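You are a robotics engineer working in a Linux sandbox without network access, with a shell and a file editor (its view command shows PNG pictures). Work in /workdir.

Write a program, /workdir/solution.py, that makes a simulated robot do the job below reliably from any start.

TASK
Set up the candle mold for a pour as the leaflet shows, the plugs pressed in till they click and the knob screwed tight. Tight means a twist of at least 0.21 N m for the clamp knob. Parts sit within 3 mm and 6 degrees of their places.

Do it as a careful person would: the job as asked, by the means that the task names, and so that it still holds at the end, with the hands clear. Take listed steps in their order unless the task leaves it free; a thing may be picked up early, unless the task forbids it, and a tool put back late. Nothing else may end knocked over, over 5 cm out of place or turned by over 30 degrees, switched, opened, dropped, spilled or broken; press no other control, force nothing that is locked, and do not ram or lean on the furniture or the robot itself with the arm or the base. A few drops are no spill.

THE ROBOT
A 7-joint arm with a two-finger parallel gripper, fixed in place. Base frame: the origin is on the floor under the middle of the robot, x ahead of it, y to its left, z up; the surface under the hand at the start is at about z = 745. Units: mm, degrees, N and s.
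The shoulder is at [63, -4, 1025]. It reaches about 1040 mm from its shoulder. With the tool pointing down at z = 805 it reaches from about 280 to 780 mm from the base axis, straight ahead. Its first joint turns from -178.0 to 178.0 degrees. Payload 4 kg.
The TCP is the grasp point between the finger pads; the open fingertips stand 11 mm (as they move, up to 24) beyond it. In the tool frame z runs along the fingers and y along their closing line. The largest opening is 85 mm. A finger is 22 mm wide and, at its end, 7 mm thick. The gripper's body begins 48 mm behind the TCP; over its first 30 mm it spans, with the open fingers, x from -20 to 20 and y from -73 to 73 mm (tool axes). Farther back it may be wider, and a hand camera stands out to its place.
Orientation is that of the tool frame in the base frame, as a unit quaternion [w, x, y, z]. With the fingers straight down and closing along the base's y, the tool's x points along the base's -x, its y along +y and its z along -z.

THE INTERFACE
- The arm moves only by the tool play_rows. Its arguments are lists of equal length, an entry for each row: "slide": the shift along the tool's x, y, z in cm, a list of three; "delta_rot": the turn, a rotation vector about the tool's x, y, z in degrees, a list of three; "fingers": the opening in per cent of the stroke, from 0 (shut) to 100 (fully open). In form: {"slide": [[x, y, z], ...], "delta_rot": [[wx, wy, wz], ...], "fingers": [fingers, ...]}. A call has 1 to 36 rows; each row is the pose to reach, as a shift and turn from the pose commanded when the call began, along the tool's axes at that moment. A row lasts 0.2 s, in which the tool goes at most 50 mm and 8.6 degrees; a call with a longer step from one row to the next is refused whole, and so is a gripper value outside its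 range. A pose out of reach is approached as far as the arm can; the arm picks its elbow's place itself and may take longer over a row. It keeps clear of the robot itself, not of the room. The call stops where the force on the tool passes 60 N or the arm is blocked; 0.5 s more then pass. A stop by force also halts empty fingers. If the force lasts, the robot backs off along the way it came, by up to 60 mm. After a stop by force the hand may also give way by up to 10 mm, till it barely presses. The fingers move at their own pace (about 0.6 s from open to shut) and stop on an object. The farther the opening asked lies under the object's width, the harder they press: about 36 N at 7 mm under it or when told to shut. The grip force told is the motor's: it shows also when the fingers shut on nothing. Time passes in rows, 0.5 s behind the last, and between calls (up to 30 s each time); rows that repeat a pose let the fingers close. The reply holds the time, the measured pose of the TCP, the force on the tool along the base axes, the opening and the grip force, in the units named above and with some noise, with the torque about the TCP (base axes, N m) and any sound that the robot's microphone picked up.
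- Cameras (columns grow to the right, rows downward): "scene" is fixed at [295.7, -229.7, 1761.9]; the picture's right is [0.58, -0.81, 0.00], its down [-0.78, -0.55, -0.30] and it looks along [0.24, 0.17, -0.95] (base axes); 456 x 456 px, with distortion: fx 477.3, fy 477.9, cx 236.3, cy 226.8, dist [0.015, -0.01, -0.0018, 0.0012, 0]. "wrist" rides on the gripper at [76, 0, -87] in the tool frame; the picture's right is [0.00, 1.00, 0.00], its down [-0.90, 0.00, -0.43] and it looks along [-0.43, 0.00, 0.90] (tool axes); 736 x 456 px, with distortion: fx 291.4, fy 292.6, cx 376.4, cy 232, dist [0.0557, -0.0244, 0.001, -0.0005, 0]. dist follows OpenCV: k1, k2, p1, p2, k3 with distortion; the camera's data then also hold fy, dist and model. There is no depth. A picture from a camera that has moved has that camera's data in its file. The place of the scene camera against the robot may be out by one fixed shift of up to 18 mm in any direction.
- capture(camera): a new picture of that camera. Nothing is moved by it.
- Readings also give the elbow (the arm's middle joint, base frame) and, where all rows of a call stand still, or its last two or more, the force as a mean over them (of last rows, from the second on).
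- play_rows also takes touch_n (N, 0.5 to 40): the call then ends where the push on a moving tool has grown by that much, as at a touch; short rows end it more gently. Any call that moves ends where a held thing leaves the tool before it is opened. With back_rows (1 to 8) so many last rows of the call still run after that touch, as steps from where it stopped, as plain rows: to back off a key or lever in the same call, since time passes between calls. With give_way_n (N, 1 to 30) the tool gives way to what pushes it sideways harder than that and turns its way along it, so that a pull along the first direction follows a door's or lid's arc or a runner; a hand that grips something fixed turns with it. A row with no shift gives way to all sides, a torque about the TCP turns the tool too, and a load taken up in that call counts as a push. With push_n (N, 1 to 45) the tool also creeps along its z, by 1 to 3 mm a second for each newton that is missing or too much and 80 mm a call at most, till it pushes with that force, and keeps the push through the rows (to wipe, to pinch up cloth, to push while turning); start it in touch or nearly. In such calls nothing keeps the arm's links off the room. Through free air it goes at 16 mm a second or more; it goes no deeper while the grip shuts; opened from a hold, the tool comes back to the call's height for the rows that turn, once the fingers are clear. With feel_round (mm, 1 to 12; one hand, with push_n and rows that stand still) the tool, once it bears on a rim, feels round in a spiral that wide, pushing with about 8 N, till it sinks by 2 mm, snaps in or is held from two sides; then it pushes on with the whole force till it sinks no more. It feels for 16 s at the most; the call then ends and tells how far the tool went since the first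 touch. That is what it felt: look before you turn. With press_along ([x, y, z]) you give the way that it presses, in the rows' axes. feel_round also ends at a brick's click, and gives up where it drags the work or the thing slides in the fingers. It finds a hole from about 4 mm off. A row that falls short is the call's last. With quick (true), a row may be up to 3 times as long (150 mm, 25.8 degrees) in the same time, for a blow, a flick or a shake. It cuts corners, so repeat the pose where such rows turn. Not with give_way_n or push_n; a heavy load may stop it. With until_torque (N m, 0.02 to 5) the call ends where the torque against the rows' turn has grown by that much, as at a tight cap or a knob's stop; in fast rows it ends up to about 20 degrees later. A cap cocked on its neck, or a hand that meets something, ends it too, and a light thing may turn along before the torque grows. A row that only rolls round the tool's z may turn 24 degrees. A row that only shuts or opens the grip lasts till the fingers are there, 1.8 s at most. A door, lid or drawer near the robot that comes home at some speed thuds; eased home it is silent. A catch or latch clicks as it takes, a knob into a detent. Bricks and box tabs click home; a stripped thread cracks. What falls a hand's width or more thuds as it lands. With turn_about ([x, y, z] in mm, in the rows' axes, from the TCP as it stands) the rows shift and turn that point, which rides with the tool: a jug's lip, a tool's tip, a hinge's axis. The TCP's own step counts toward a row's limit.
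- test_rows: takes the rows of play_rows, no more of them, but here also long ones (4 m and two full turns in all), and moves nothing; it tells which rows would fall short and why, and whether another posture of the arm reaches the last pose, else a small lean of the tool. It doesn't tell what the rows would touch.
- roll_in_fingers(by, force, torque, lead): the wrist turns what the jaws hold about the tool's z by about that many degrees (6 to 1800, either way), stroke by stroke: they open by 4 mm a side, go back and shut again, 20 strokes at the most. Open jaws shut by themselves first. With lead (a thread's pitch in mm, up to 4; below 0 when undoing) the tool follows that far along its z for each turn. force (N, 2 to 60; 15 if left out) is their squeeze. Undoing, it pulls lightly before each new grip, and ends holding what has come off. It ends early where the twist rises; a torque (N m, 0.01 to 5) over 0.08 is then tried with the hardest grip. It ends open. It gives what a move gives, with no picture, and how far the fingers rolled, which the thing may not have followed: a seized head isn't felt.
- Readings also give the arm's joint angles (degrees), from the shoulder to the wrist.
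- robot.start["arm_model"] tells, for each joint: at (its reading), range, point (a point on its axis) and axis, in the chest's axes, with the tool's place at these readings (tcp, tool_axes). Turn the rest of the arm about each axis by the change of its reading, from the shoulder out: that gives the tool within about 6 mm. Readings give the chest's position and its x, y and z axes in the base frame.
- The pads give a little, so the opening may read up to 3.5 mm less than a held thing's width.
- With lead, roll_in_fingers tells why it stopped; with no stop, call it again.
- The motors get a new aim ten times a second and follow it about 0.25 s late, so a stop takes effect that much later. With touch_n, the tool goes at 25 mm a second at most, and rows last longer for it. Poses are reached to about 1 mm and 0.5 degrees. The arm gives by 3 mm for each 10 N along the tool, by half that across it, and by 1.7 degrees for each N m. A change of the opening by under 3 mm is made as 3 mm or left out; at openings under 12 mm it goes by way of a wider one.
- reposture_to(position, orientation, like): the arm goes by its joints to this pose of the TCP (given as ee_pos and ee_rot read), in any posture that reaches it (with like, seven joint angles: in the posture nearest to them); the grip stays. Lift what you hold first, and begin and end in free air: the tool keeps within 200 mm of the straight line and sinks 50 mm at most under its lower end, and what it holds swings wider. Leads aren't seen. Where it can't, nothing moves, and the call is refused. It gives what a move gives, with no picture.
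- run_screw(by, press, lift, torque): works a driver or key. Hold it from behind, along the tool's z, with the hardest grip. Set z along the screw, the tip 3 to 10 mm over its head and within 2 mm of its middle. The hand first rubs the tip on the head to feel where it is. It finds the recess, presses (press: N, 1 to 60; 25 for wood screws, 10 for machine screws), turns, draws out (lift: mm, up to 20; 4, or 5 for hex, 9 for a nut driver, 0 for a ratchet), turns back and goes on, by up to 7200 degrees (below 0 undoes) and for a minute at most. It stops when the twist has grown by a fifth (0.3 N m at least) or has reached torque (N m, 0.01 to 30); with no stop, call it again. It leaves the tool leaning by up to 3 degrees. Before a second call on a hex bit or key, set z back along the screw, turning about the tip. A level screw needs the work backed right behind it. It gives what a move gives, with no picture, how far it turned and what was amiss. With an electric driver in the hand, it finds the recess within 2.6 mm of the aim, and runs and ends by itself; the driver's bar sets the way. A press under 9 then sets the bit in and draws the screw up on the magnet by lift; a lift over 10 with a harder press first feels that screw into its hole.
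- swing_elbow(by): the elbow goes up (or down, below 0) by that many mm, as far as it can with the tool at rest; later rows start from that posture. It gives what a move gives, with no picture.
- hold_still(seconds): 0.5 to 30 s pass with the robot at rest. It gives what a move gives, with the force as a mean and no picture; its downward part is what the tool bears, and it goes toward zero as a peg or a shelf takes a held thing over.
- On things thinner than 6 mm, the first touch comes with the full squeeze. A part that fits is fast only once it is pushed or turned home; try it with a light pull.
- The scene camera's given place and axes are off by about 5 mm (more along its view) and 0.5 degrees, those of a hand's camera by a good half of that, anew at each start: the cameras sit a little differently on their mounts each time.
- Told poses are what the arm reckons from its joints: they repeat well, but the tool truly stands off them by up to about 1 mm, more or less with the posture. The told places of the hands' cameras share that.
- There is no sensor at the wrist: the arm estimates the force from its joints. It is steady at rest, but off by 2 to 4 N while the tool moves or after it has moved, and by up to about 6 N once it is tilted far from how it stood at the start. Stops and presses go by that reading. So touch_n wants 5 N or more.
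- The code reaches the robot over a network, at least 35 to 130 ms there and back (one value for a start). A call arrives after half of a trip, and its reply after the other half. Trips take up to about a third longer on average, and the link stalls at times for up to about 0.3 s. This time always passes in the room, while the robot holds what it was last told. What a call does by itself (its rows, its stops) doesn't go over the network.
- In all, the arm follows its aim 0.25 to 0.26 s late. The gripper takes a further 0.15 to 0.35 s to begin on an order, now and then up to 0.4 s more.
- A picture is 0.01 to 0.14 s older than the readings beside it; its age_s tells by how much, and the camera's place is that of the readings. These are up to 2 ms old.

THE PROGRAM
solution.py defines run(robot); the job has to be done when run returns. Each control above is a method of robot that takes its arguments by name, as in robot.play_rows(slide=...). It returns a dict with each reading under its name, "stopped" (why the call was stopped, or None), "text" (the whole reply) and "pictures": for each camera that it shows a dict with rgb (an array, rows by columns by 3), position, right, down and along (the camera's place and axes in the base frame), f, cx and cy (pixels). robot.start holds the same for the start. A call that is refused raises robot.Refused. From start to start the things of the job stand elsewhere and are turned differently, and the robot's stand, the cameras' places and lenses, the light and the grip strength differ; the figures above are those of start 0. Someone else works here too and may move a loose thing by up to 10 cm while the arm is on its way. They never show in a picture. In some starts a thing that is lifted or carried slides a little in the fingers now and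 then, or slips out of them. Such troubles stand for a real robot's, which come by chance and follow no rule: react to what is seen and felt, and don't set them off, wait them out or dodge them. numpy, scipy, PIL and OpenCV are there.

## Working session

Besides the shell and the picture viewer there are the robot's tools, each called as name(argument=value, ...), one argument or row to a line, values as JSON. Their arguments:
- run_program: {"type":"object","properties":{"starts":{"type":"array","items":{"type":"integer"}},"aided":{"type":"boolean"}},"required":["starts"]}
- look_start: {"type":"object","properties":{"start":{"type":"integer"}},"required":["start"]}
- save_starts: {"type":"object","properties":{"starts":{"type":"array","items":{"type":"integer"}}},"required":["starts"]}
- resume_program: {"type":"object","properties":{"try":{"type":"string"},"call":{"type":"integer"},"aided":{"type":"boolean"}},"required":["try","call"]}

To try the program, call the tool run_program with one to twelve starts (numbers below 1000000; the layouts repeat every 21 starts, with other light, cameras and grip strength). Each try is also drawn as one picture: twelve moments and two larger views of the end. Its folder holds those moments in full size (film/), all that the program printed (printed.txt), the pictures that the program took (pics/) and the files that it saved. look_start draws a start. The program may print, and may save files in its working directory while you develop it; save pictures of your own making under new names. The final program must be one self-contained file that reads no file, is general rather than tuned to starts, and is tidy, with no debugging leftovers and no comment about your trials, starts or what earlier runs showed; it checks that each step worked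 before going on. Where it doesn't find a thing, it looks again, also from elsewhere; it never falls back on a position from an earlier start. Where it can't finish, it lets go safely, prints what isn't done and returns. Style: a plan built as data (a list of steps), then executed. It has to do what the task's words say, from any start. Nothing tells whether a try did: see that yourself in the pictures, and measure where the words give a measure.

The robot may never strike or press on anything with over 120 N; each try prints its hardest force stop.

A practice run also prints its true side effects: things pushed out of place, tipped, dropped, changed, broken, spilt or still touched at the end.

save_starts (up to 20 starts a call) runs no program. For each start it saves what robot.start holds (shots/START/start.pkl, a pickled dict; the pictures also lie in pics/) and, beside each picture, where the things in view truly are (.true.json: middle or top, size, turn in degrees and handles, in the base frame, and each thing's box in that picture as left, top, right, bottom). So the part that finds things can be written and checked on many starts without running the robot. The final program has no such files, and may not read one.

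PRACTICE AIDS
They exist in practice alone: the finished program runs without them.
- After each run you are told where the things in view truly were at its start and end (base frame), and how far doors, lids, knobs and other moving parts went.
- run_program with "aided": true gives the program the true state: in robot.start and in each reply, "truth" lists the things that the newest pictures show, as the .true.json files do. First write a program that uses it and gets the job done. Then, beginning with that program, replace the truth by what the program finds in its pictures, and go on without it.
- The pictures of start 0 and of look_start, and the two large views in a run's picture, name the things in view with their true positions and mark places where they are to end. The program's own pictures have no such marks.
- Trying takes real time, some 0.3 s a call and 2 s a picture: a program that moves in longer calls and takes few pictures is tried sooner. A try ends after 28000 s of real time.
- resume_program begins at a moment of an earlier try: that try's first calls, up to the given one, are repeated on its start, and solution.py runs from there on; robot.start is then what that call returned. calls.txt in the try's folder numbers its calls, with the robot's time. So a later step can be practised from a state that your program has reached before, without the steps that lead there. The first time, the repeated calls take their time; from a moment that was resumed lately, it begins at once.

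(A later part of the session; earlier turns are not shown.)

```bash
cd /workdir && ls src w runs && wc -l src/*.py && cat src/80_job.py
```

```text
runs:
002_start0
003_start0
004_start0
005_start10
005_start2
006_start0
007_start10
007_start12
007_start16
007_start18
007_start2
007_start6
008_start0
009_start0

src:
00_head.py
10_geometry.py
20_shapes.py
30_camera.py
40_fit.py
50_find.py
55_survey.py
57_room.py
60_arm.py
70_plan.py
80_job.py

w:
a.py
b.sh
dev.py
e1.py
ev.py
explib.py
geo.py
lg.sh
lib.py
m.png
m0.png
m12.png
m18.png
m2.png
m6.png
mont.py
mount0.npy
s0.png
v0.py
w0.png
   15 src/00_head.py
   99 src/10_geometry.py
  118 src/20_shapes.py
  116 src/30_camera.py
  158 src/40_fit.py
  243 src/50_find.py
   59 src/55_survey.py
  173 src/57_room.py
  162 src/60_arm.py
  176 src/70_plan.py
  406 src/80_job.py
 1725 total


# ---------------------------------------------------------------- the plan

@dataclass(eq=False)
class Step:
    kind: Kind
    spot: np.ndarray      # where it goes, in the frame of the mold base
    seat: float           # the height of its underside above the plate when it is home
    entry: float          # how far above that it first meets what it goes into or onto
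    rest: float           # how far above that it comes to rest by itself
    finish: str = ""      # the method of Job that brings it home from there
    spin: float = 0.0

    @property
    def clear(self):
        """How far above its seat it is free of everything."""
        over_pin = self.kind.family == "tube"
        return (PIN_SEAT + PIN.height - self.seat if over_pin else self.entry) + 14


PIN_SEAT = 6.5
PLAN = ([Step(PLUGS[size], spot, 0.0, 5.0, 1.2, "press_till_click") for size, spot in SOCKETS]
        + [Step(PIN, spot, PIN_SEAT, 13.5, 0.0) for _, spot in SOCKETS]
        + [Step(TUBES[size], spot, 6.0, 14.0, 0.0) for size, spot in SOCKETS]
        + [Step(RINGS[size], spot, 70.2, 23.3, 0.0, spin=45) for size, spot in SOCKETS]
        + [Step(CROSS, vec(0, 0, 0), 86.1, 30.0, 0.0),
           Step(KNOB, vec(0, 0, 0), 101.8, 14.0, 7.5, "screw_tight")])

TRIES_PER_STEP = 7
PLUG_PUSH = 45.0
THREAD_PITCH = 1.25
KNOB_TORQUE = 0.32

# Spots to look at, from the mold base: the first round, and a wider one for what that one missed.
ROUNDS = ([(-110, y) for y in (-360, -120, 120, 360)] + [(130, y) for y in (360, 120, -120, -360)],
          [(170, y) for y in (-440, -240, 0, 240, 440)] + [(-170, y) for y in (440, 240, 0, -240, -440)])
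SOCKET_VIEWS = ((-135, 0), (-85, 22), (-30, -12), (30, 22), (85, -12), (135, 8))      # heading, lean


# ---------------------------------------------------------------- carrying it out

class Trouble(Exception):
    """Something did not go as planned."""


def centred(kind, hold):
    """A part's pose in the tool frame after the fingers have drawn it into their middle plane."""
    flat = vec(1, 0, 1)
    R = swing(hold.axis, hold.axis * flat) @ hold.R
    return Pose(kind.middle(hold) * flat - R[:, 2] * kind.height / 2, R)


def differ(kind, a, b, shift, degrees):
    """Whether two poses of a part lie farther apart than a shift or a tilt."""
    tilt = angle_between(a.axis, b.axis)
    return norm(kind.middle(a) - kind.middle(b)) > shift or min(tilt, 180 - tilt if kind.two_ended else tilt) > degrees


class Job:
    def __init__(self, robot):
        self.robot = robot
        self.arm = Arm(robot)
        self.planner = Planner(self.arm, None)
        self.room = None
        self.load = None          # the part in the hand, posed in the tool frame
        self.done = {}            # the part that each finished step has put in place

    # -- moving

    def expect(self, stop):
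        if stop:
            raise Trouble(stop)
        if self.load and self.arm.width < 2 * self.load.kind.grip_radius - min(5.0, self.load.kind.grip_radius * 1.7):
            raise Trouble(f"the {self.load.kind.name} is not in the fingers")

    def travel(self, goal):
        arm = self.arm
        if abs(arm.reply["joint angles"][2]) > 30:
            self.expect(arm.raise_elbow())
        self.expect(arm.play(self.planner.route(goal, self.load) if self.room else arm.sweep(arm.aim, goal, 40.0)))
        if norm(arm.pose.p - goal.p) > 5:
            raise Trouble("the arm fell short of its goal")

    def let_go(self):
        kind, self.load = self.load.kind, None
        self.expect(self.arm.grip(kind.open_width))
        self.expect(self.arm.move(backed(self.arm.aim, kind.hover), 18.0))

    # -- looking

    def views_from(self, poses):
        views = []
        for pose in filter(None, poses):
            self.travel(pose)
            views.append(self.arm.look())
        return views

    def views_of(self, spots, distance):
        self.arm.opening = FULL_OPENING
        return self.views_from(self.planner.viewpoint(np.r_[spot[:2], MAT_Z], distance) for spot in spots)

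    def chart(self, centre=None, half=None):
        """A chart of the table round a place, or of all of it."""
        base = self.room.base.p
        low, high = vec(TABLE_FRONT, base[1] - 560), vec(base[0] + 340, base[1] + 560)
        if centre is not None:
            centre = np.clip(centre[:2], low, high)
            low, high = np.maximum(low, centre - half), np.minimum(high, centre + half)
        return Chart(low, high, self.room)

    def survey(self):
        """Finds the mold base, sets the camera right by it, and finds all that stands round it."""
        arm, table = self.arm, Chart((TABLE_FRONT, -600), (950, 800))
        spots = [vec(600, y, MAT_Z) for y in (150, 350, -50, -250, 500)]
        arm.reposture(self.planner.viewpoint(spots[0], 380))
        for spot in spots:
            base = find_base(table, self.views_of([spot], 380))
            if not base:
                continue
            headings = [arm.azimuth(base.p) + heading for heading, _ in SOCKET_VIEWS]
            axes = [tool_axes(heading, leaning(heading, lean)) for heading, (_, lean) in zip(headings, SOCKET_VIEWS)]
            views = self.views_from(Pose(base.p - R[:, 2] * 185, R) for R in axes)
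            self.travel(backed(arm.aim, 50))
            views += self.views_of([base.p[:2] + offset for offset in ROUNDS[0]], 380)
            mount, base, miss = calibrate(base, views)
            m = CAMERA.inverse() * mount; log('mount', m.p, turn_vector(m.R), 'base', base.p, base.yaw, miss) #DEV
            if miss < 0.45:
                break
        else:
            raise Trouble("the mold base was not found")
        arm.mount = mount
        self.room = self.planner.room = Room(base, find_mat(table, views), find_leaflet(views))
        self.rescan(self.chart(), views)
        if not self.room.is_complete():
            self.rescan(self.chart(), views + self.views_of([base.p[:2] + offset for offset in ROUNDS[1]], 340))

    def rescan(self, chart, views):
        """Brings what is known of the parts on a chart up to date."""
        room, doubtful = self.room, []
        for step, part in list(self.done.items()):
            if room.in_sight(part, views) > 1 and self.is_on_top(step) and not self.sits(step, views):
                log('UNSEATED', step.kind.name, step.spot) #DEV
                room.seated.remove(self.done.pop(step))
        for part in list(room.loose):
            if chart.contains(part.middle) and room.in_sight(part, views) > 1:
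                seen = refined(part.kind, [part.pose], views)
                room.loose.remove(part)
                (room.loose if seen.score > seen.kind.sure else doubtful).append(seen)
        room.add(find_parts(chart, views, room, doubtful))
        log('rescan', len(room.loose), len(room.seated), '; '.join(f'{p.kind.name} {p.middle.round()} t{p.pose.tilt:.0f} {p.score:.2f}' for p in room.loose)) #DEV

    def search(self, near=None):
        """Looks for the parts that are not accounted for: near a place first, then everywhere."""
        base = self.room.base.p
        if near is not None:
            middle = vec(np.clip(near[0], 420, base[0] + 110), near[1])
            spots = [middle + offset for offset in ((-60, -80), (-60, 80), (60, 80), (60, -80))]
            self.rescan(self.chart(near, 240), self.views_of(spots, 310))
        for offsets in ROUNDS:
            if near is None or not self.room.is_complete():
                self.rescan(self.chart(), self.views_of([base[:2] + offset for offset in offsets], 340))
                near = base

    def review(self, views, without=None):
        """Checks that the loose parts in sight still lie where they did. Gives whether they all do."""
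        for part in self.room.loose:
            near = [view for view in views if norm(view.pose.p - part.middle) < 290 and self.room.in_sight(part, [view])]
            if near and part is not without:
                pose = fit(part.kind, part.pose, near, motions(np.eye(3)[:2]), (3, 2))
                if max(agreement(part.kind, pose, [view]) for view in near) < 0.3:
                    log('GONE', part.kind.name, part.middle, [round(agreement(part.kind, pose, [view]), 2) for view in near]) #DEV
                    self.room.loose.remove(part)
                    self.search(part.middle)
                    return False
        return True

    def target(self, step):
        base = self.room.base
        return spun(Pose(base.to_world(step.spot + UP * step.seat), base.R), step.spin)

    def is_on_top(self, step):
        later = PLAN[PLAN.index(step) + 1:]
        return not any(other in self.done and (norm(other.spot - step.spot) < 1 or other.kind is CROSS) for other in later)

    def sits(self, step, views):
        """Whether the views show the step's part in its place."""
        kind, target = step.kind, self.target(step)
        views = nearest_views(kind.middle(target), views)
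        if len(views) > 1:
            pose = refined(kind, [target], views).pose
        else:
            pose = fit(kind, target, views, motions(np.eye(3)[:2]), (4, 3, 2, 1.5))
        score = agreement(kind, pose, views)
        log(' sits', kind.name, len(views), kind.middle(pose) - kind.middle(target), round(pose.tilt, 1), round(score, 2)) #DEV
        return score > (kind.likely if len(views) > 1 else 0.5) and not differ(kind, pose, target, 2.5, 5.0)

    # -- taking

    def seen_closely(self, part, views):
        """The part as two close views show it, or None if it is not in both."""
        kind = part.kind
        seen = refined(kind, [part.pose], views)
        if seen.score < kind.sure and not kind.two_ended:
            ways = itertools.chain(*attitudes(kind))
            seen = refined(kind, [part.pose] + [posed(kind, part.middle, *way) for way in ways], views)
        log(' seen', seen.middle, 'moved', seen.middle - part.middle, 'tilt', round(seen.pose.tilt, 1), [round(agreement(kind, seen.pose, [v]), 2) for v in views]) #DEV
        if seen.score < kind.likely + 0.08 or min(agreement(kind, seen.pose, [view]) for view in views) < kind.likely - 0.05:
            return None
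        if kind.family == "ring":
            seen.pose = with_spokes_on_axes(seen, views)
        return seen

    def approach(self, step):
        """Brings the hand over a part for this step and looks at it closely. Gives the part and its grasp."""
        arm, room, kind, target = self.arm, self.room, step.kind, self.target(step)
        for _ in range(5):
            options = [(self.planner.grasp(part, target, step.clear), part) for part in room.loose if part.kind is kind]
            options = [(grasp, part) for grasp, part in options if grasp]
            if not options:
                break
            grasp, part = min(options, key=lambda option: option[0].cost + 60 * max(0, kind.sure - option[1].score))
            log('take', kind.name, part.middle, 'pitch', grasp.pitch, 'cost', round(grasp.cost, 1)) #DEV
            arm.opening = kind.open_width
            hover = backed(grasp.tool, kind.hover)
            views = self.views_from([self.planner.side_view(hover), hover])
            seen = self.seen_closely(part, views)
            if not seen:
                room.refute(part)
                self.search(part.middle)
                continue
            shifted = differ(kind, seen.pose, part.pose, 8.0, 12.0)
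            part.pose, part.score = seen.pose, seen.score
            if self.review(views, without=part) and not shifted:
                grasp = self.planner.grasp(part, target, step.clear, like=grasp.tool)
                if grasp:
                    return part, grasp
        self.search()
        raise Trouble(f"no {kind.name} was found that the hand can take")

    def take(self, part, grasp):
        arm, kind = self.arm, part.kind
        hover, on_floor = backed(grasp.tool, kind.hover), self.room.headroom(grasp.tool, 0) < 1.5 and kind is PIN
        if norm(hover.p - arm.aim.p) > 8 or norm(turn_vector(hover.R.T @ arm.aim.R)) > 12:
            self.travel(hover)
        self.expect(arm.move(backed(grasp.tool, kind.hover - 16), 12.0))
        arm.move(grasp.tool.raised(2.0 * on_floor), 5.0, touch_n=10)
        if norm(arm.pose.p - grasp.tool.p) > 4:
            raise Trouble(f"something is in the way of the fingers at the {kind.name}")
        if on_floor:
            arm.move(grasp.tool.raised(-6), 1.5, touch_n=6)
        arm.grip(2 * kind.grip_radius - 9)
        self.load = Part(kind, centred(kind, arm.pose.inverse() * grasp.tool * grasp.hold))
        log(' hold off', self.load.pose.p - grasp.hold.p, 'width', arm.width) #DEV
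        self.room.loose.remove(part)
        self.expect(None)
        self.expect(arm.move(arm.aim.raised(25), 9.0))

    def check_hold(self):
        """Looks at the part in the hand. Gives whether it lies as thought, and corrects that if not."""
        load, view = self.load, self.arm.look()
        kind, thought = load.kind, view.tool * load.pose
        if kind is PIN:
            return True
        x, y, z = view.tool.R.T
        freedom = motions([x, z], [y])
        poses = [fit(kind, thought, [view], freedom, (5, 3, 2, 1.5, 1.5))]
        if agreement(kind, poses[0], [view]) < kind.sure:
            for sink, pitch in itertools.product((0, 5, 10), (0, -12, 12)):
                guess = Pose(view.tool.p - UP * sink, turn(y, pitch) @ view.tool.R) * load.pose
                poses.append(fit(kind, guess, [view], freedom, (12, 8, 5, 3, 2, 1.5, 1.5)))
        scores = [agreement(kind, pose, [view]) - 0.05 * (pose is not poses[0]) for pose in poses]
        seen = poses[int(np.argmax(scores))]
        log(' in hand', view.tool.to_local(kind.middle(seen)) - load.middle, round(turn_vector(seen.R @ thought.R.T) @ y, 1), round(agreement(kind, thought, [view]), 2), round(scores[0], 2), round(max(scores), 2)) #DEV
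        if max(scores) < 0.35:
            raise Trouble(f"the {kind.name} is not seen in the hand")
        if not differ(kind, seen, thought, 2.0, 2.0 if kind.two_ended else 3.5):
            return True
        load.pose = view.tool.inverse() * seen
        return False

    # -- putting

    def park(self):
        """Sets the part in the hand down, to be taken anew."""
        arm, load = self.arm, self.load
        tool = self.planner.parking(load)
        if not tool:
            raise Trouble(f"there is no room to set the {load.kind.name} down")
        log('park', load.kind.name, tool.p) #DEV
        self.travel(tool.raised(22))
        arm.move(tool.raised(-8), 3.0, touch_n=6)
        self.room.loose.append(Part(load.kind, arm.pose * load.pose))
        self.let_go()

    def line_up(self, step):
        """Brings the held part over its place. Gives the tool's pose for its seat, or None if there is none."""
        for _ in range(3):
            put, price = self.planner.putting(step.kind, self.load.pose, self.target(step), step.clear)
            if price == np.inf:
                return None
            self.travel(put.raised(step.clear))
            if self.check_hold():
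                return put
        return None

    def lower(self, step, put, feeling):
        """Lowers the held part onto its place. Gives whether it went down as far as it should."""
        arm = self.arm
        self.expect(arm.move(put.raised(step.entry + 4), 14.0))
        arm.settle(put.raised(step.entry + 4))
        deepest = arm.aim.raised(step.rest - step.entry - 12)
        arm.move(deepest, 2.5, touch_n=8)
        self.expect(None)
        log(' touched at', arm.pose.p - put.p) #DEV
        if feeling and arm.pose.p[2] - put.p[2] > step.rest + 2.5:
            arm.play([arm.aim] * 10, push_n=10, feel_round=5, press_along=(-UP @ arm.aim.R).tolist())
            self.expect(None)
            log(' felt to', arm.pose.p - put.p) #DEV
        return arm.pose.p[2] - put.p[2] < step.rest + (8.0 if step.kind is PIN else 2.5)

    def press_till_click(self, step):
        arm = self.arm
        arm.play([arm.aim] * 12, push_n=PLUG_PUSH)
        heard = arm.heard()
        for _ in range(4):
            if "snap" in heard or arm.force[2] > PLUG_PUSH + 9:
                break
            arm.play([arm.aim.raised(-1.2)] * 3)
            heard += arm.heard()
        arm.move(Pose(arm.pose.p, arm.aim.R), 5.0)
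        return "snap" in heard

    def screw_tight(self, step):
        arm, top = self.arm, self.arm.pose.p[2]
        for _ in range(8):
            stop = arm.roll(by=1800, force=15, torque=KNOB_TORQUE, lead=THREAD_PITCH)
            log(' rolled down', top - arm.pose.p[2]) #DEV
            if stop or top - arm.pose.p[2] > step.rest + 6:
                break
        return "torque" in (stop or "")

    def place(self, step):
        """Puts the held part in its place, or sets it down if it is held the wrong way for that."""
        arm = self.arm
        for attempt in range(3):
            put = self.line_up(step)
            if not put:
                return self.park()
            if self.lower(step, put, feeling=attempt > 0):
                break
            self.expect(arm.move(put.raised(step.clear), 10.0))
        else:
            return self.park()
        finished = getattr(self, step.finish)(step) if step.finish else True
        self.let_go()
        part = Part(step.kind, self.target(step))
        self.room.seated.append(part)
        views = [arm.look()]
        if not self.sits(step, views):
            views += self.views_from([self.planner.side_view(arm.aim)])
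            finished &= self.sits(step, views)
        if not finished:
            self.room.seated.remove(part)
            self.room.loose.append(part)
            raise Trouble(f"the {step.kind.name} did not go home")
        self.done[step] = part
        self.review(views)

    def recover(self):
        """Gets the hand empty and free, and finds out where things are now."""
        arm, where = self.arm, self.arm.pose.p
        if self.load:
            try:
                self.expect(None)
                self.expect(arm.move(arm.aim.raised(25), 9.0))
                self.park()
            except Trouble:
                self.let_go()
        else:
            arm.move(backed(arm.aim, 25), 9.0)
        self.search(where)

    def carry_out(self, plan):
        tries = dict.fromkeys(plan, 0)
        while pending := [step for step in plan if step not in self.done]:
            step = pending[0]
            tries[step] += 1
            if tries[step] > TRIES_PER_STEP:
                return
            log('STEP', step.kind.name, step.spot, 'calls', self.robot.n, 'time', self.arm.reply['time']) #DEV
            try:
                self.take(*self.approach(step))
                self.place(step)
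            except Trouble as trouble:
                print(f"{step.kind.name}: {trouble}")
                log('TROUBLE', trouble) #DEV
                self.recover()


def run(robot):
    job = Job(robot)
    job.survey()
    job.carry_out(PLAN)
    job.views_of([job.room.base.p], 300)
    print("done", len(job.done))
```

```bash
cd /workdir && cat src/70_plan.py src/60_arm.py
```

```text
# ---------------------------------------------------------------- choosing how to take and put a part

LEAST_GAP = 3.0
TRAVEL_GAP = 16.0
UPRIGHT_PITCH = 52        # up to this pitch in the hand, a part can be stood on the table
PITCHES = [0] + [sign * pitch for pitch in (5, 10, 15, 20, 25, 30, 37, 45, 52, 60, 75, 90) for sign in (1, -1)]


def holding(kind, pitch):
    """The pose of a part in the tool frame, with the tool leaning by pitch about its closing line."""
    tip, side = fingertip_reach(2 * kind.grip_radius), np.sign(pitch)
    R = turn(vec(0, 1, 0), pitch) @ np.diag([1.0, -1.0, -1.0])
    axis = R[:, 2]
    if kind is PIN and abs(pitch) >= 45:
        corner = vec(-11 * side, 0, tip)
        return Pose(corner + 1.4 * side * R[:, 0] - axis * (kind.grip_floor + 12), R)
    if kind.two_ended:
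        height = max(kind.grip_floor + 14 - abs(pitch) / 4, kind.height / 2)
        return Pose(vec(0, 0, tip - 14 + min(abs(pitch) / 9, 5)) - axis * height, R)
    on_axis, low_corner = vec(np.clip(pitch / 4, -5, 5), 0, tip - 3), vec(8 * side, 0, tip - 3)
    return Pose(on_axis + axis * (axis @ (low_corner - on_axis) - kind.grip_floor - 3), R)


def pitch_of(hold):
    return angle_between(hold.axis, -UP)


@dataclass
class Grasp:
    tool: Pose
    hold: Pose            # the part in the tool frame
    pitch: float
    cost: float


class Planner:
    """Chooses poses and routes that the arm reaches and that keep the hand off all things."""

    def __init__(self, arm, room):
        self.arm, self.room = arm, room

    def price(self, kind, tool, cloud, rise):
        """What a tight or awkward pose of the hand round a part costs; infinite if it will not do."""
        poses = [tool, backed(tool, kind.hover), tool.raised(rise)]
        if not all(self.arm.reaches(pose) for pose in poses):
            return np.inf
        if min(self.room.headroom(tool, opening) for opening in (kind.open_width, 2 * kind.grip_radius)) < -0.5:
            return np.inf
        gap = min(self.room.clearance(pose, kind.open_width, cloud) for pose in poses + [backed(tool, kind.hover / 2)])
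        if gap < LEAST_GAP:
            return np.inf
        return 2 * max(0.0, 8 - gap) + max(0.0, 15 - gap) + 0.02 * abs(self.arm.posture(tool)[6])

    def putting(self, kind, hold, target, rise):
        """The best pose of the tool that has a held part at its target, and its price."""
        if pitch_of(hold) > kind.most_pitch + 4:
            return None, np.inf
        cloud = self.room.cloud(target.p)
        tools = [spun(target, spin) * hold.inverse() for spin in np.arange(0, 360, kind.period or 7.5)]
        return min(((tool, self.price(kind, tool, cloud, rise)) for tool in tools), key=lambda pair: pair[1])

    def grasps(self, part):
        kind = part.kind
        frames = [part.pose]
        if kind.two_ended:
            frames.append(posed(kind, part.middle, -part.pose.axis))
        holds = {pitch: holding(kind, pitch).inverse() for pitch in PITCHES
                 if kind.two_ended or abs(pitch) <= UPRIGHT_PITCH}
        for frame, spin in itertools.product(frames, np.arange(0, 360, 10.0)):
            turned = spun(frame, spin)
            for pitch, hold in holds.items():
                tool = turned * hold
                lean = angle_between(tool.axis, -UP)
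                if lean < 60:
                    cost = 0.5 * abs(pitch) + 0.1 * lean + 20 * abs(tool.R[2, 1])
                    yield Grasp(tool, tool.inverse() * frame, pitch, cost)

    def grasp(self, part, target, rise, like=None):
        """The best grasp of a part on its way to a target, or None. With like, one near that pose."""
        kind, best, prices = part.kind, None, {}
        cloud = self.room.cloud(part.middle, without=part)
        options = list(self.grasps(part))
        for grasp in options if like else ():
            grasp.cost += 0.15 * norm(turn_vector(like.R.T @ grasp.tool.R))
        for grasp in sorted(options, key=lambda grasp: grasp.cost):
            if best and grasp.cost > best.cost:
                break
            grasp.cost += self.price(kind, grasp.tool, cloud, 25.0)
            if grasp.cost < (best.cost if best else np.inf):
                if kind.period or grasp.pitch not in prices:
                    prices[grasp.pitch] = self.putting(kind, grasp.hold, target, rise)[1]
                grasp.cost += min(prices[grasp.pitch], 35.0 if abs(grasp.pitch) <= UPRIGHT_PITCH else 70.0)
                if not best or grasp.cost < best.cost:
                    best = grasp
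        return best

    def parking(self, load):
        """A pose of the tool that sets a held part down where it is easy to take again, or None."""
        kind, room, here = load.kind, self.room, self.arm.pose.p
        lying = kind is PIN or pitch_of(load.pose) > UPRIGHT_PITCH + 4
        size = kind.height / 2 if lying else kind.radius
        cloud, rim = room.cloud(), circle(size + 10, 0, 16)
        spots = []
        for spot in room.base.p + cuboid(np.arange(-260, 141, 20), np.arange(-400, 401, 20), (0,)):
            levels = room.level(spot + rim)
            free = np.linalg.norm(cloud[:, :2] - spot[:2], axis=1).min() - size
            if (levels.min() == levels.max() <= MAT_Z and free > 25 and spot[0] > 380
                    and 340 < norm((spot - self.arm.shoulder)[:2]) < 650):
                cost = norm((spot - here)[:2]) + 0.5 * norm(spot - room.base.p) + 6 * max(0, 60 - free)
                spots.append((cost, np.r_[spot[:2], levels[0]]))
        for _, spot in sorted(spots, key=lambda pair: pair[0])[:25]:
            if lying:
                upward = unit(-UP - load.pose.axis * (load.pose.axis @ -UP))
                rests = [Pose(spot + UP * kind.radius, np.c_[compass(a), compass(a + 90), UP]
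                              @ np.array([load.pose.axis, np.cross(upward, load.pose.axis), upward]))
                         for a in range(0, 360, 15)]
                tools = [rest.shifted(-rest.R @ load.middle) for rest in rests]
            else:
                tools = [Pose(spot, turn(UP, spin)) * load.pose.inverse() for spin in range(0, 360, 15)]
            prices = [self.price(kind, tool, cloud, 25.0) + 0.03 * norm(turn_vector(self.arm.pose.R.T @ tool.R))
                      for tool in tools]
            if min(prices) < 15:
                return tools[int(np.argmin(prices))]
        return None

    def lifted(self, pose, rise):
        """The pose raised, and drawn in toward the shoulder as far as the reach needs."""
        if rise < 1:
            return pose
        inward = -compass(self.arm.azimuth(pose.p))
        options = (pose.shifted(UP * rise + inward * distance) for distance in range(0, 100, 5))
        return next((option for option in options if self.arm.reaches(option)), pose.raised(rise))

    def is_clear(self, tool, cloud, load=None):
        room, opening = self.room, self.arm.opening
        if min(room.clearance(tool, opening, cloud), room.headroom(tool, opening)) < TRAVEL_GAP:
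            return False
        return not load or room.gap_round(load.kind, tool * load.pose, cloud) >= TRAVEL_GAP - 5

    def route(self, goal, load=None):
        """Rows to a pose that pass no higher than the things on the way make necessary."""
        arm, cloud = self.arm, self.room.cloud()
        across = [arm.aim] + arm.sweep(arm.aim, goal, 30.0)
        heights = np.array([tool.p[2] + next((rise for rise in range(0, 250, 10)
                                              if self.is_clear(self.lifted(tool, rise), cloud, load)), 250)
                            for tool in across])
        raised = heights > np.array([tool.p[2] for tool in across])
        apart = abs(np.arange(len(across))[:, None] - np.arange(len(across)))
        slopes = np.where(raised, heights - 25 * np.maximum(apart - 1, 0), -np.inf).max(1)
        heights = ndimage.grey_closing(np.maximum(heights, slopes), size=5, mode="nearest")
        corners = [self.lifted(tool, z - tool.p[2]) for tool, z in zip(across, heights)]
        rows = arm.line(arm.aim, corners[0], 25.0) if corners[0] is not arm.aim else []
        for a, b in zip(corners, corners[1:]):
            rows += arm.line(a, b, 42.0)
        return rows + arm.line(corners[-1], goal, 20.0) + [goal] * (corners[-1] is not across[-1])

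    def side_view(self, tool):
        """A pose near the given one that has the camera look at the same place from another side."""
        cloud = self.room.cloud(tool.p)
        rolls = sorted((-70, 70, -50, 50), key=lambda roll: (-abs(roll), abs(self.arm.posture(spun(tool, roll))[6])))
        options = (backed(spun(tool, roll), back) for back in (0, 25, 50, 75, 100) for roll in rolls)
        return next((pose for pose in options if self.arm.reaches(pose) and self.is_clear(pose, cloud)),
                    backed(tool, 100))

    def viewpoint(self, spot, distance):
        """A pose in which the camera looks down at a spot, the tool leaning out as far as it must."""
        azimuth = self.arm.azimuth(spot)
        sight = vec(-np.sin(np.radians(20)), 0, np.cos(np.radians(20)))
        for lean in range(12, 60, 2):
            R = tool_axes(azimuth, leaning(azimuth, lean))
            tool = Pose(spot - R @ (distance * sight + CAMERA.p), R)
            if self.arm.reaches(tool) and (not self.room or self.is_clear(tool, self.room.cloud(tool.p))):
                return tool
        return None


# ---------------------------------------------------------------- the arm

FULL_OPENING = 85.0
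ROWS_PER_CALL = 36


def tool_axes(heading, pointing=-UP):
    """Axes of the tool with its camera on the side of heading and its fingers along pointing."""
    return swing(-UP, pointing) @ turn(UP, heading) @ np.diag([1.0, -1.0, -1.0])


def leaning(towards, lean):
    """The direction that points down, but by lean degrees towards a compass angle."""
    return compass(towards) * np.sin(np.radians(lean)) - UP * np.cos(np.radians(lean))


class Arm:
    """Moves the tool to poses in the base frame and keeps the newest readings."""

    def __init__(self, robot):
        self.robot = robot
        model = robot.start["arm_model"]
        joints = np.array(model["point"], float) + robot.start["chest position"]
        self.shoulder = np.r_[joints[0, :2], joints[1, 2]]
        self.upper_arm, self.forearm = norm(joints[3] - joints[1]), norm(joints[5] - joints[3])
        self.hand = norm(np.subtract(model["tcp"], model["point"][5]))
        self.mount = CAMERA
        self.camera_offsets = []
        self.opening = FULL_OPENING
        self.read(robot.start)
        self.aim = self.pose

    def read(self, reply):
        w, x, y, z = reply["ee_rot"]
        self.reply = reply
        self.pose = Pose(reply["ee_pos"], Rotation.from_quat([x, y, z, w]).as_matrix())
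        self.width = float(reply["gripper_width"])
        self.force = np.array(reply["wrist_force"], float)
        return reply

    # -- reach

    def wrist_frame(self, position, pointing):
        """With the elbow up: the first six joint angles, and the tool's x for a last joint at zero."""
        to_wrist = position - self.hand * pointing - self.shoulder
        far, a, b = norm(to_wrist), self.upper_arm, self.forearm
        bend = np.degrees(np.arccos(np.clip((far ** 2 - a * a - b * b) / (2 * a * b), -1, 1)))
        lift = np.degrees(np.arccos(np.clip((far ** 2 + a * a - b * b) / (2 * a * far), -1, 1)))
        azimuth, slope = bearing(to_wrist), angle_between(to_wrist, UP) - lift
        forearm = leaning(azimuth, 180 - slope - bend)
        side = compass(azimuth + 90)
        twist = np.degrees(np.arctan2(pointing @ side, pointing @ np.cross(side, forearm)))
        angles = [azimuth, slope, 0.0, bend, -twist, angle_between(forearm, pointing)]
        return angles, unit(forearm - (forearm @ pointing) * pointing)

    def posture(self, pose):
        angles, x = self.wrist_frame(pose.p, pose.axis)
        return angles + [float(np.degrees(np.arctan2(pose.R[:, 1] @ x, pose.R[:, 0] @ x)))]

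    def reaches(self, pose):
        _, _, _, elbow, twist, wrist, roll = self.posture(pose)
        return 21 < elbow < 138 and abs(twist) < 125 and 14 < wrist < 110 and abs(roll) < 152

    def azimuth(self, point):
        return bearing(point - self.shoulder)

    # -- paths

    def line(self, start, goal, step):
        """Poses on the straight way, at most step mm apart."""
        spin = turn_vector(start.R.T @ goal.R)
        count = int(max(np.ceil(norm(goal.p - start.p) / step), np.ceil(norm(spin) / min(step / 4 + 1, 8.2)), 1))
        return [Pose(start.p + (goal.p - start.p) * s, start.R @ from_turn_vector(spin * s))
                for s in np.arange(1, count + 1) / count]

    def sweep(self, start, goal, step):
        """Like line, but eased, and rolling the way that keeps the last joint within its range."""
        rolls = self.posture(start)[6], self.posture(goal)[6]
        tipping = turn_vector(swing(start.axis, goal.axis))
        fine = []
        for s in np.linspace(0, 1, 41):
            position, z = start.p + (goal.p - start.p) * s, from_turn_vector(tipping * s) @ start.axis
            x = turn(z, -(rolls[0] + (rolls[1] - rolls[0]) * s)) @ self.wrist_frame(position, z)[1]
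            fine.append(Pose(position, np.c_[x, np.cross(z, x), z]))
        effort = np.cumsum([0] + [max(norm(b.p - a.p) / step, norm(turn_vector(a.R.T @ b.R)) / 8.0, 1e-6)
                                  for a, b in zip(fine, fine[1:])])
        count = int(np.ceil(effort[-1])) + 1
        pace = np.cumsum([0.5] + [1.0] * (count - 2) + [0.5]) if count > 1 else np.ones(1)
        poses = []
        for place in np.interp(pace / pace[-1] * effort[-1], effort, np.arange(41)):
            a, b = fine[min(int(place), 39)], fine[min(int(place), 39) + 1]
            s = place - min(int(place), 39)
            poses.append(Pose(a.p + (b.p - a.p) * s, a.R @ from_turn_vector(turn_vector(a.R.T @ b.R) * s)))
        return poses

    # -- moves

    def play(self, poses, **options):
        """Runs through the poses. Gives why the arm stopped early, or None."""
        for first in range(0, len(poses), ROWS_PER_CALL):
            rows = [self.aim.inverse() * pose for pose in poses[first:first + ROWS_PER_CALL]]
            reply = self.read(self.robot.play_rows(
                slide=[(row.p / 10).tolist() for row in rows],
                delta_rot=[turn_vector(row.R).tolist() for row in rows],
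                fingers=[100 * self.opening / FULL_OPENING] * len(rows), **options))
            last = poses[first + len(rows) - 1]
            self.aim = Pose(last.p, Rotation.from_matrix(last.R).as_matrix())
            sprung = self.pose.p - self.give()
            if reply["stopped"] or "push_n" in options or norm(sprung - last.p) > 2.5 + 0.1 * norm(self.force):
                self.aim = Pose(sprung, self.aim.R)
            if norm(turn_vector(last.R.T @ self.pose.R)) > 1.5:
                self.aim = Pose(self.aim.p, self.pose.R)
            if reply["stopped"]:
                return reply["stopped"]
        return None

    def give(self):
        """How far the force on the tool holds it off the commanded place."""
        if norm(self.force) < 6:
            return np.zeros(3)
        return self.pose.R @ (vec(0.15, 0.15, 0.3) * (self.force @ self.pose.R))

    def move(self, goal, step=25.0, **options):
        return self.play(self.line(self.aim, goal, step), **options)

    def settle(self, goal, tolerance=0.55):
        """Takes out what the arm misses of a pose in free air."""
        for _ in range(3):
            shift, rotation = goal.p - self.pose.p, goal.R @ self.pose.R.T
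            if norm(shift * vec(1, 1, 0.5)) < tolerance and norm(turn_vector(rotation)) < 0.7:
                break
            self.move(Pose(self.aim.p + 0.7 * shift, rotation @ self.aim.R), 12.0)

    def grip(self, opening):
        self.opening = float(np.clip(opening, 0, FULL_OPENING))
        return self.play([self.aim] * 2)

    def reposture(self, goal):
        x, y, z, w = Rotation.from_matrix(goal.R).as_quat()
        self.read(self.robot.reposture_to(position=goal.p.tolist(), orientation=[w, x, y, z],
                                          like=[float(angle) for angle in self.posture(goal)]))
        self.aim = self.pose

    def raise_elbow(self):
        return self.read(self.robot.swing_elbow(by=150))["stopped"]

    def roll(self, **how):
        stop = self.read(self.robot.roll_in_fingers(**how))["stopped"]
        self.aim, self.opening = self.pose, self.width
        return stop

    def heard(self):
        return "".join(line for line in self.reply["text"].splitlines() if line.startswith("heard"))

    def look(self):
        picture = self.robot.capture(camera="wrist")["pictures"]["wrist"]
        axes = Rotation.from_matrix(np.c_[picture["right"], picture["down"], picture["along"]]).as_matrix()
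        tool = Pose(picture["position"], axes) * CAMERA.inverse()
        self.camera_offsets.append(self.pose.p - tool.p)
        return View(picture, tool.shifted(np.median(self.camera_offsets, 0)), self.width, self.mount)
```

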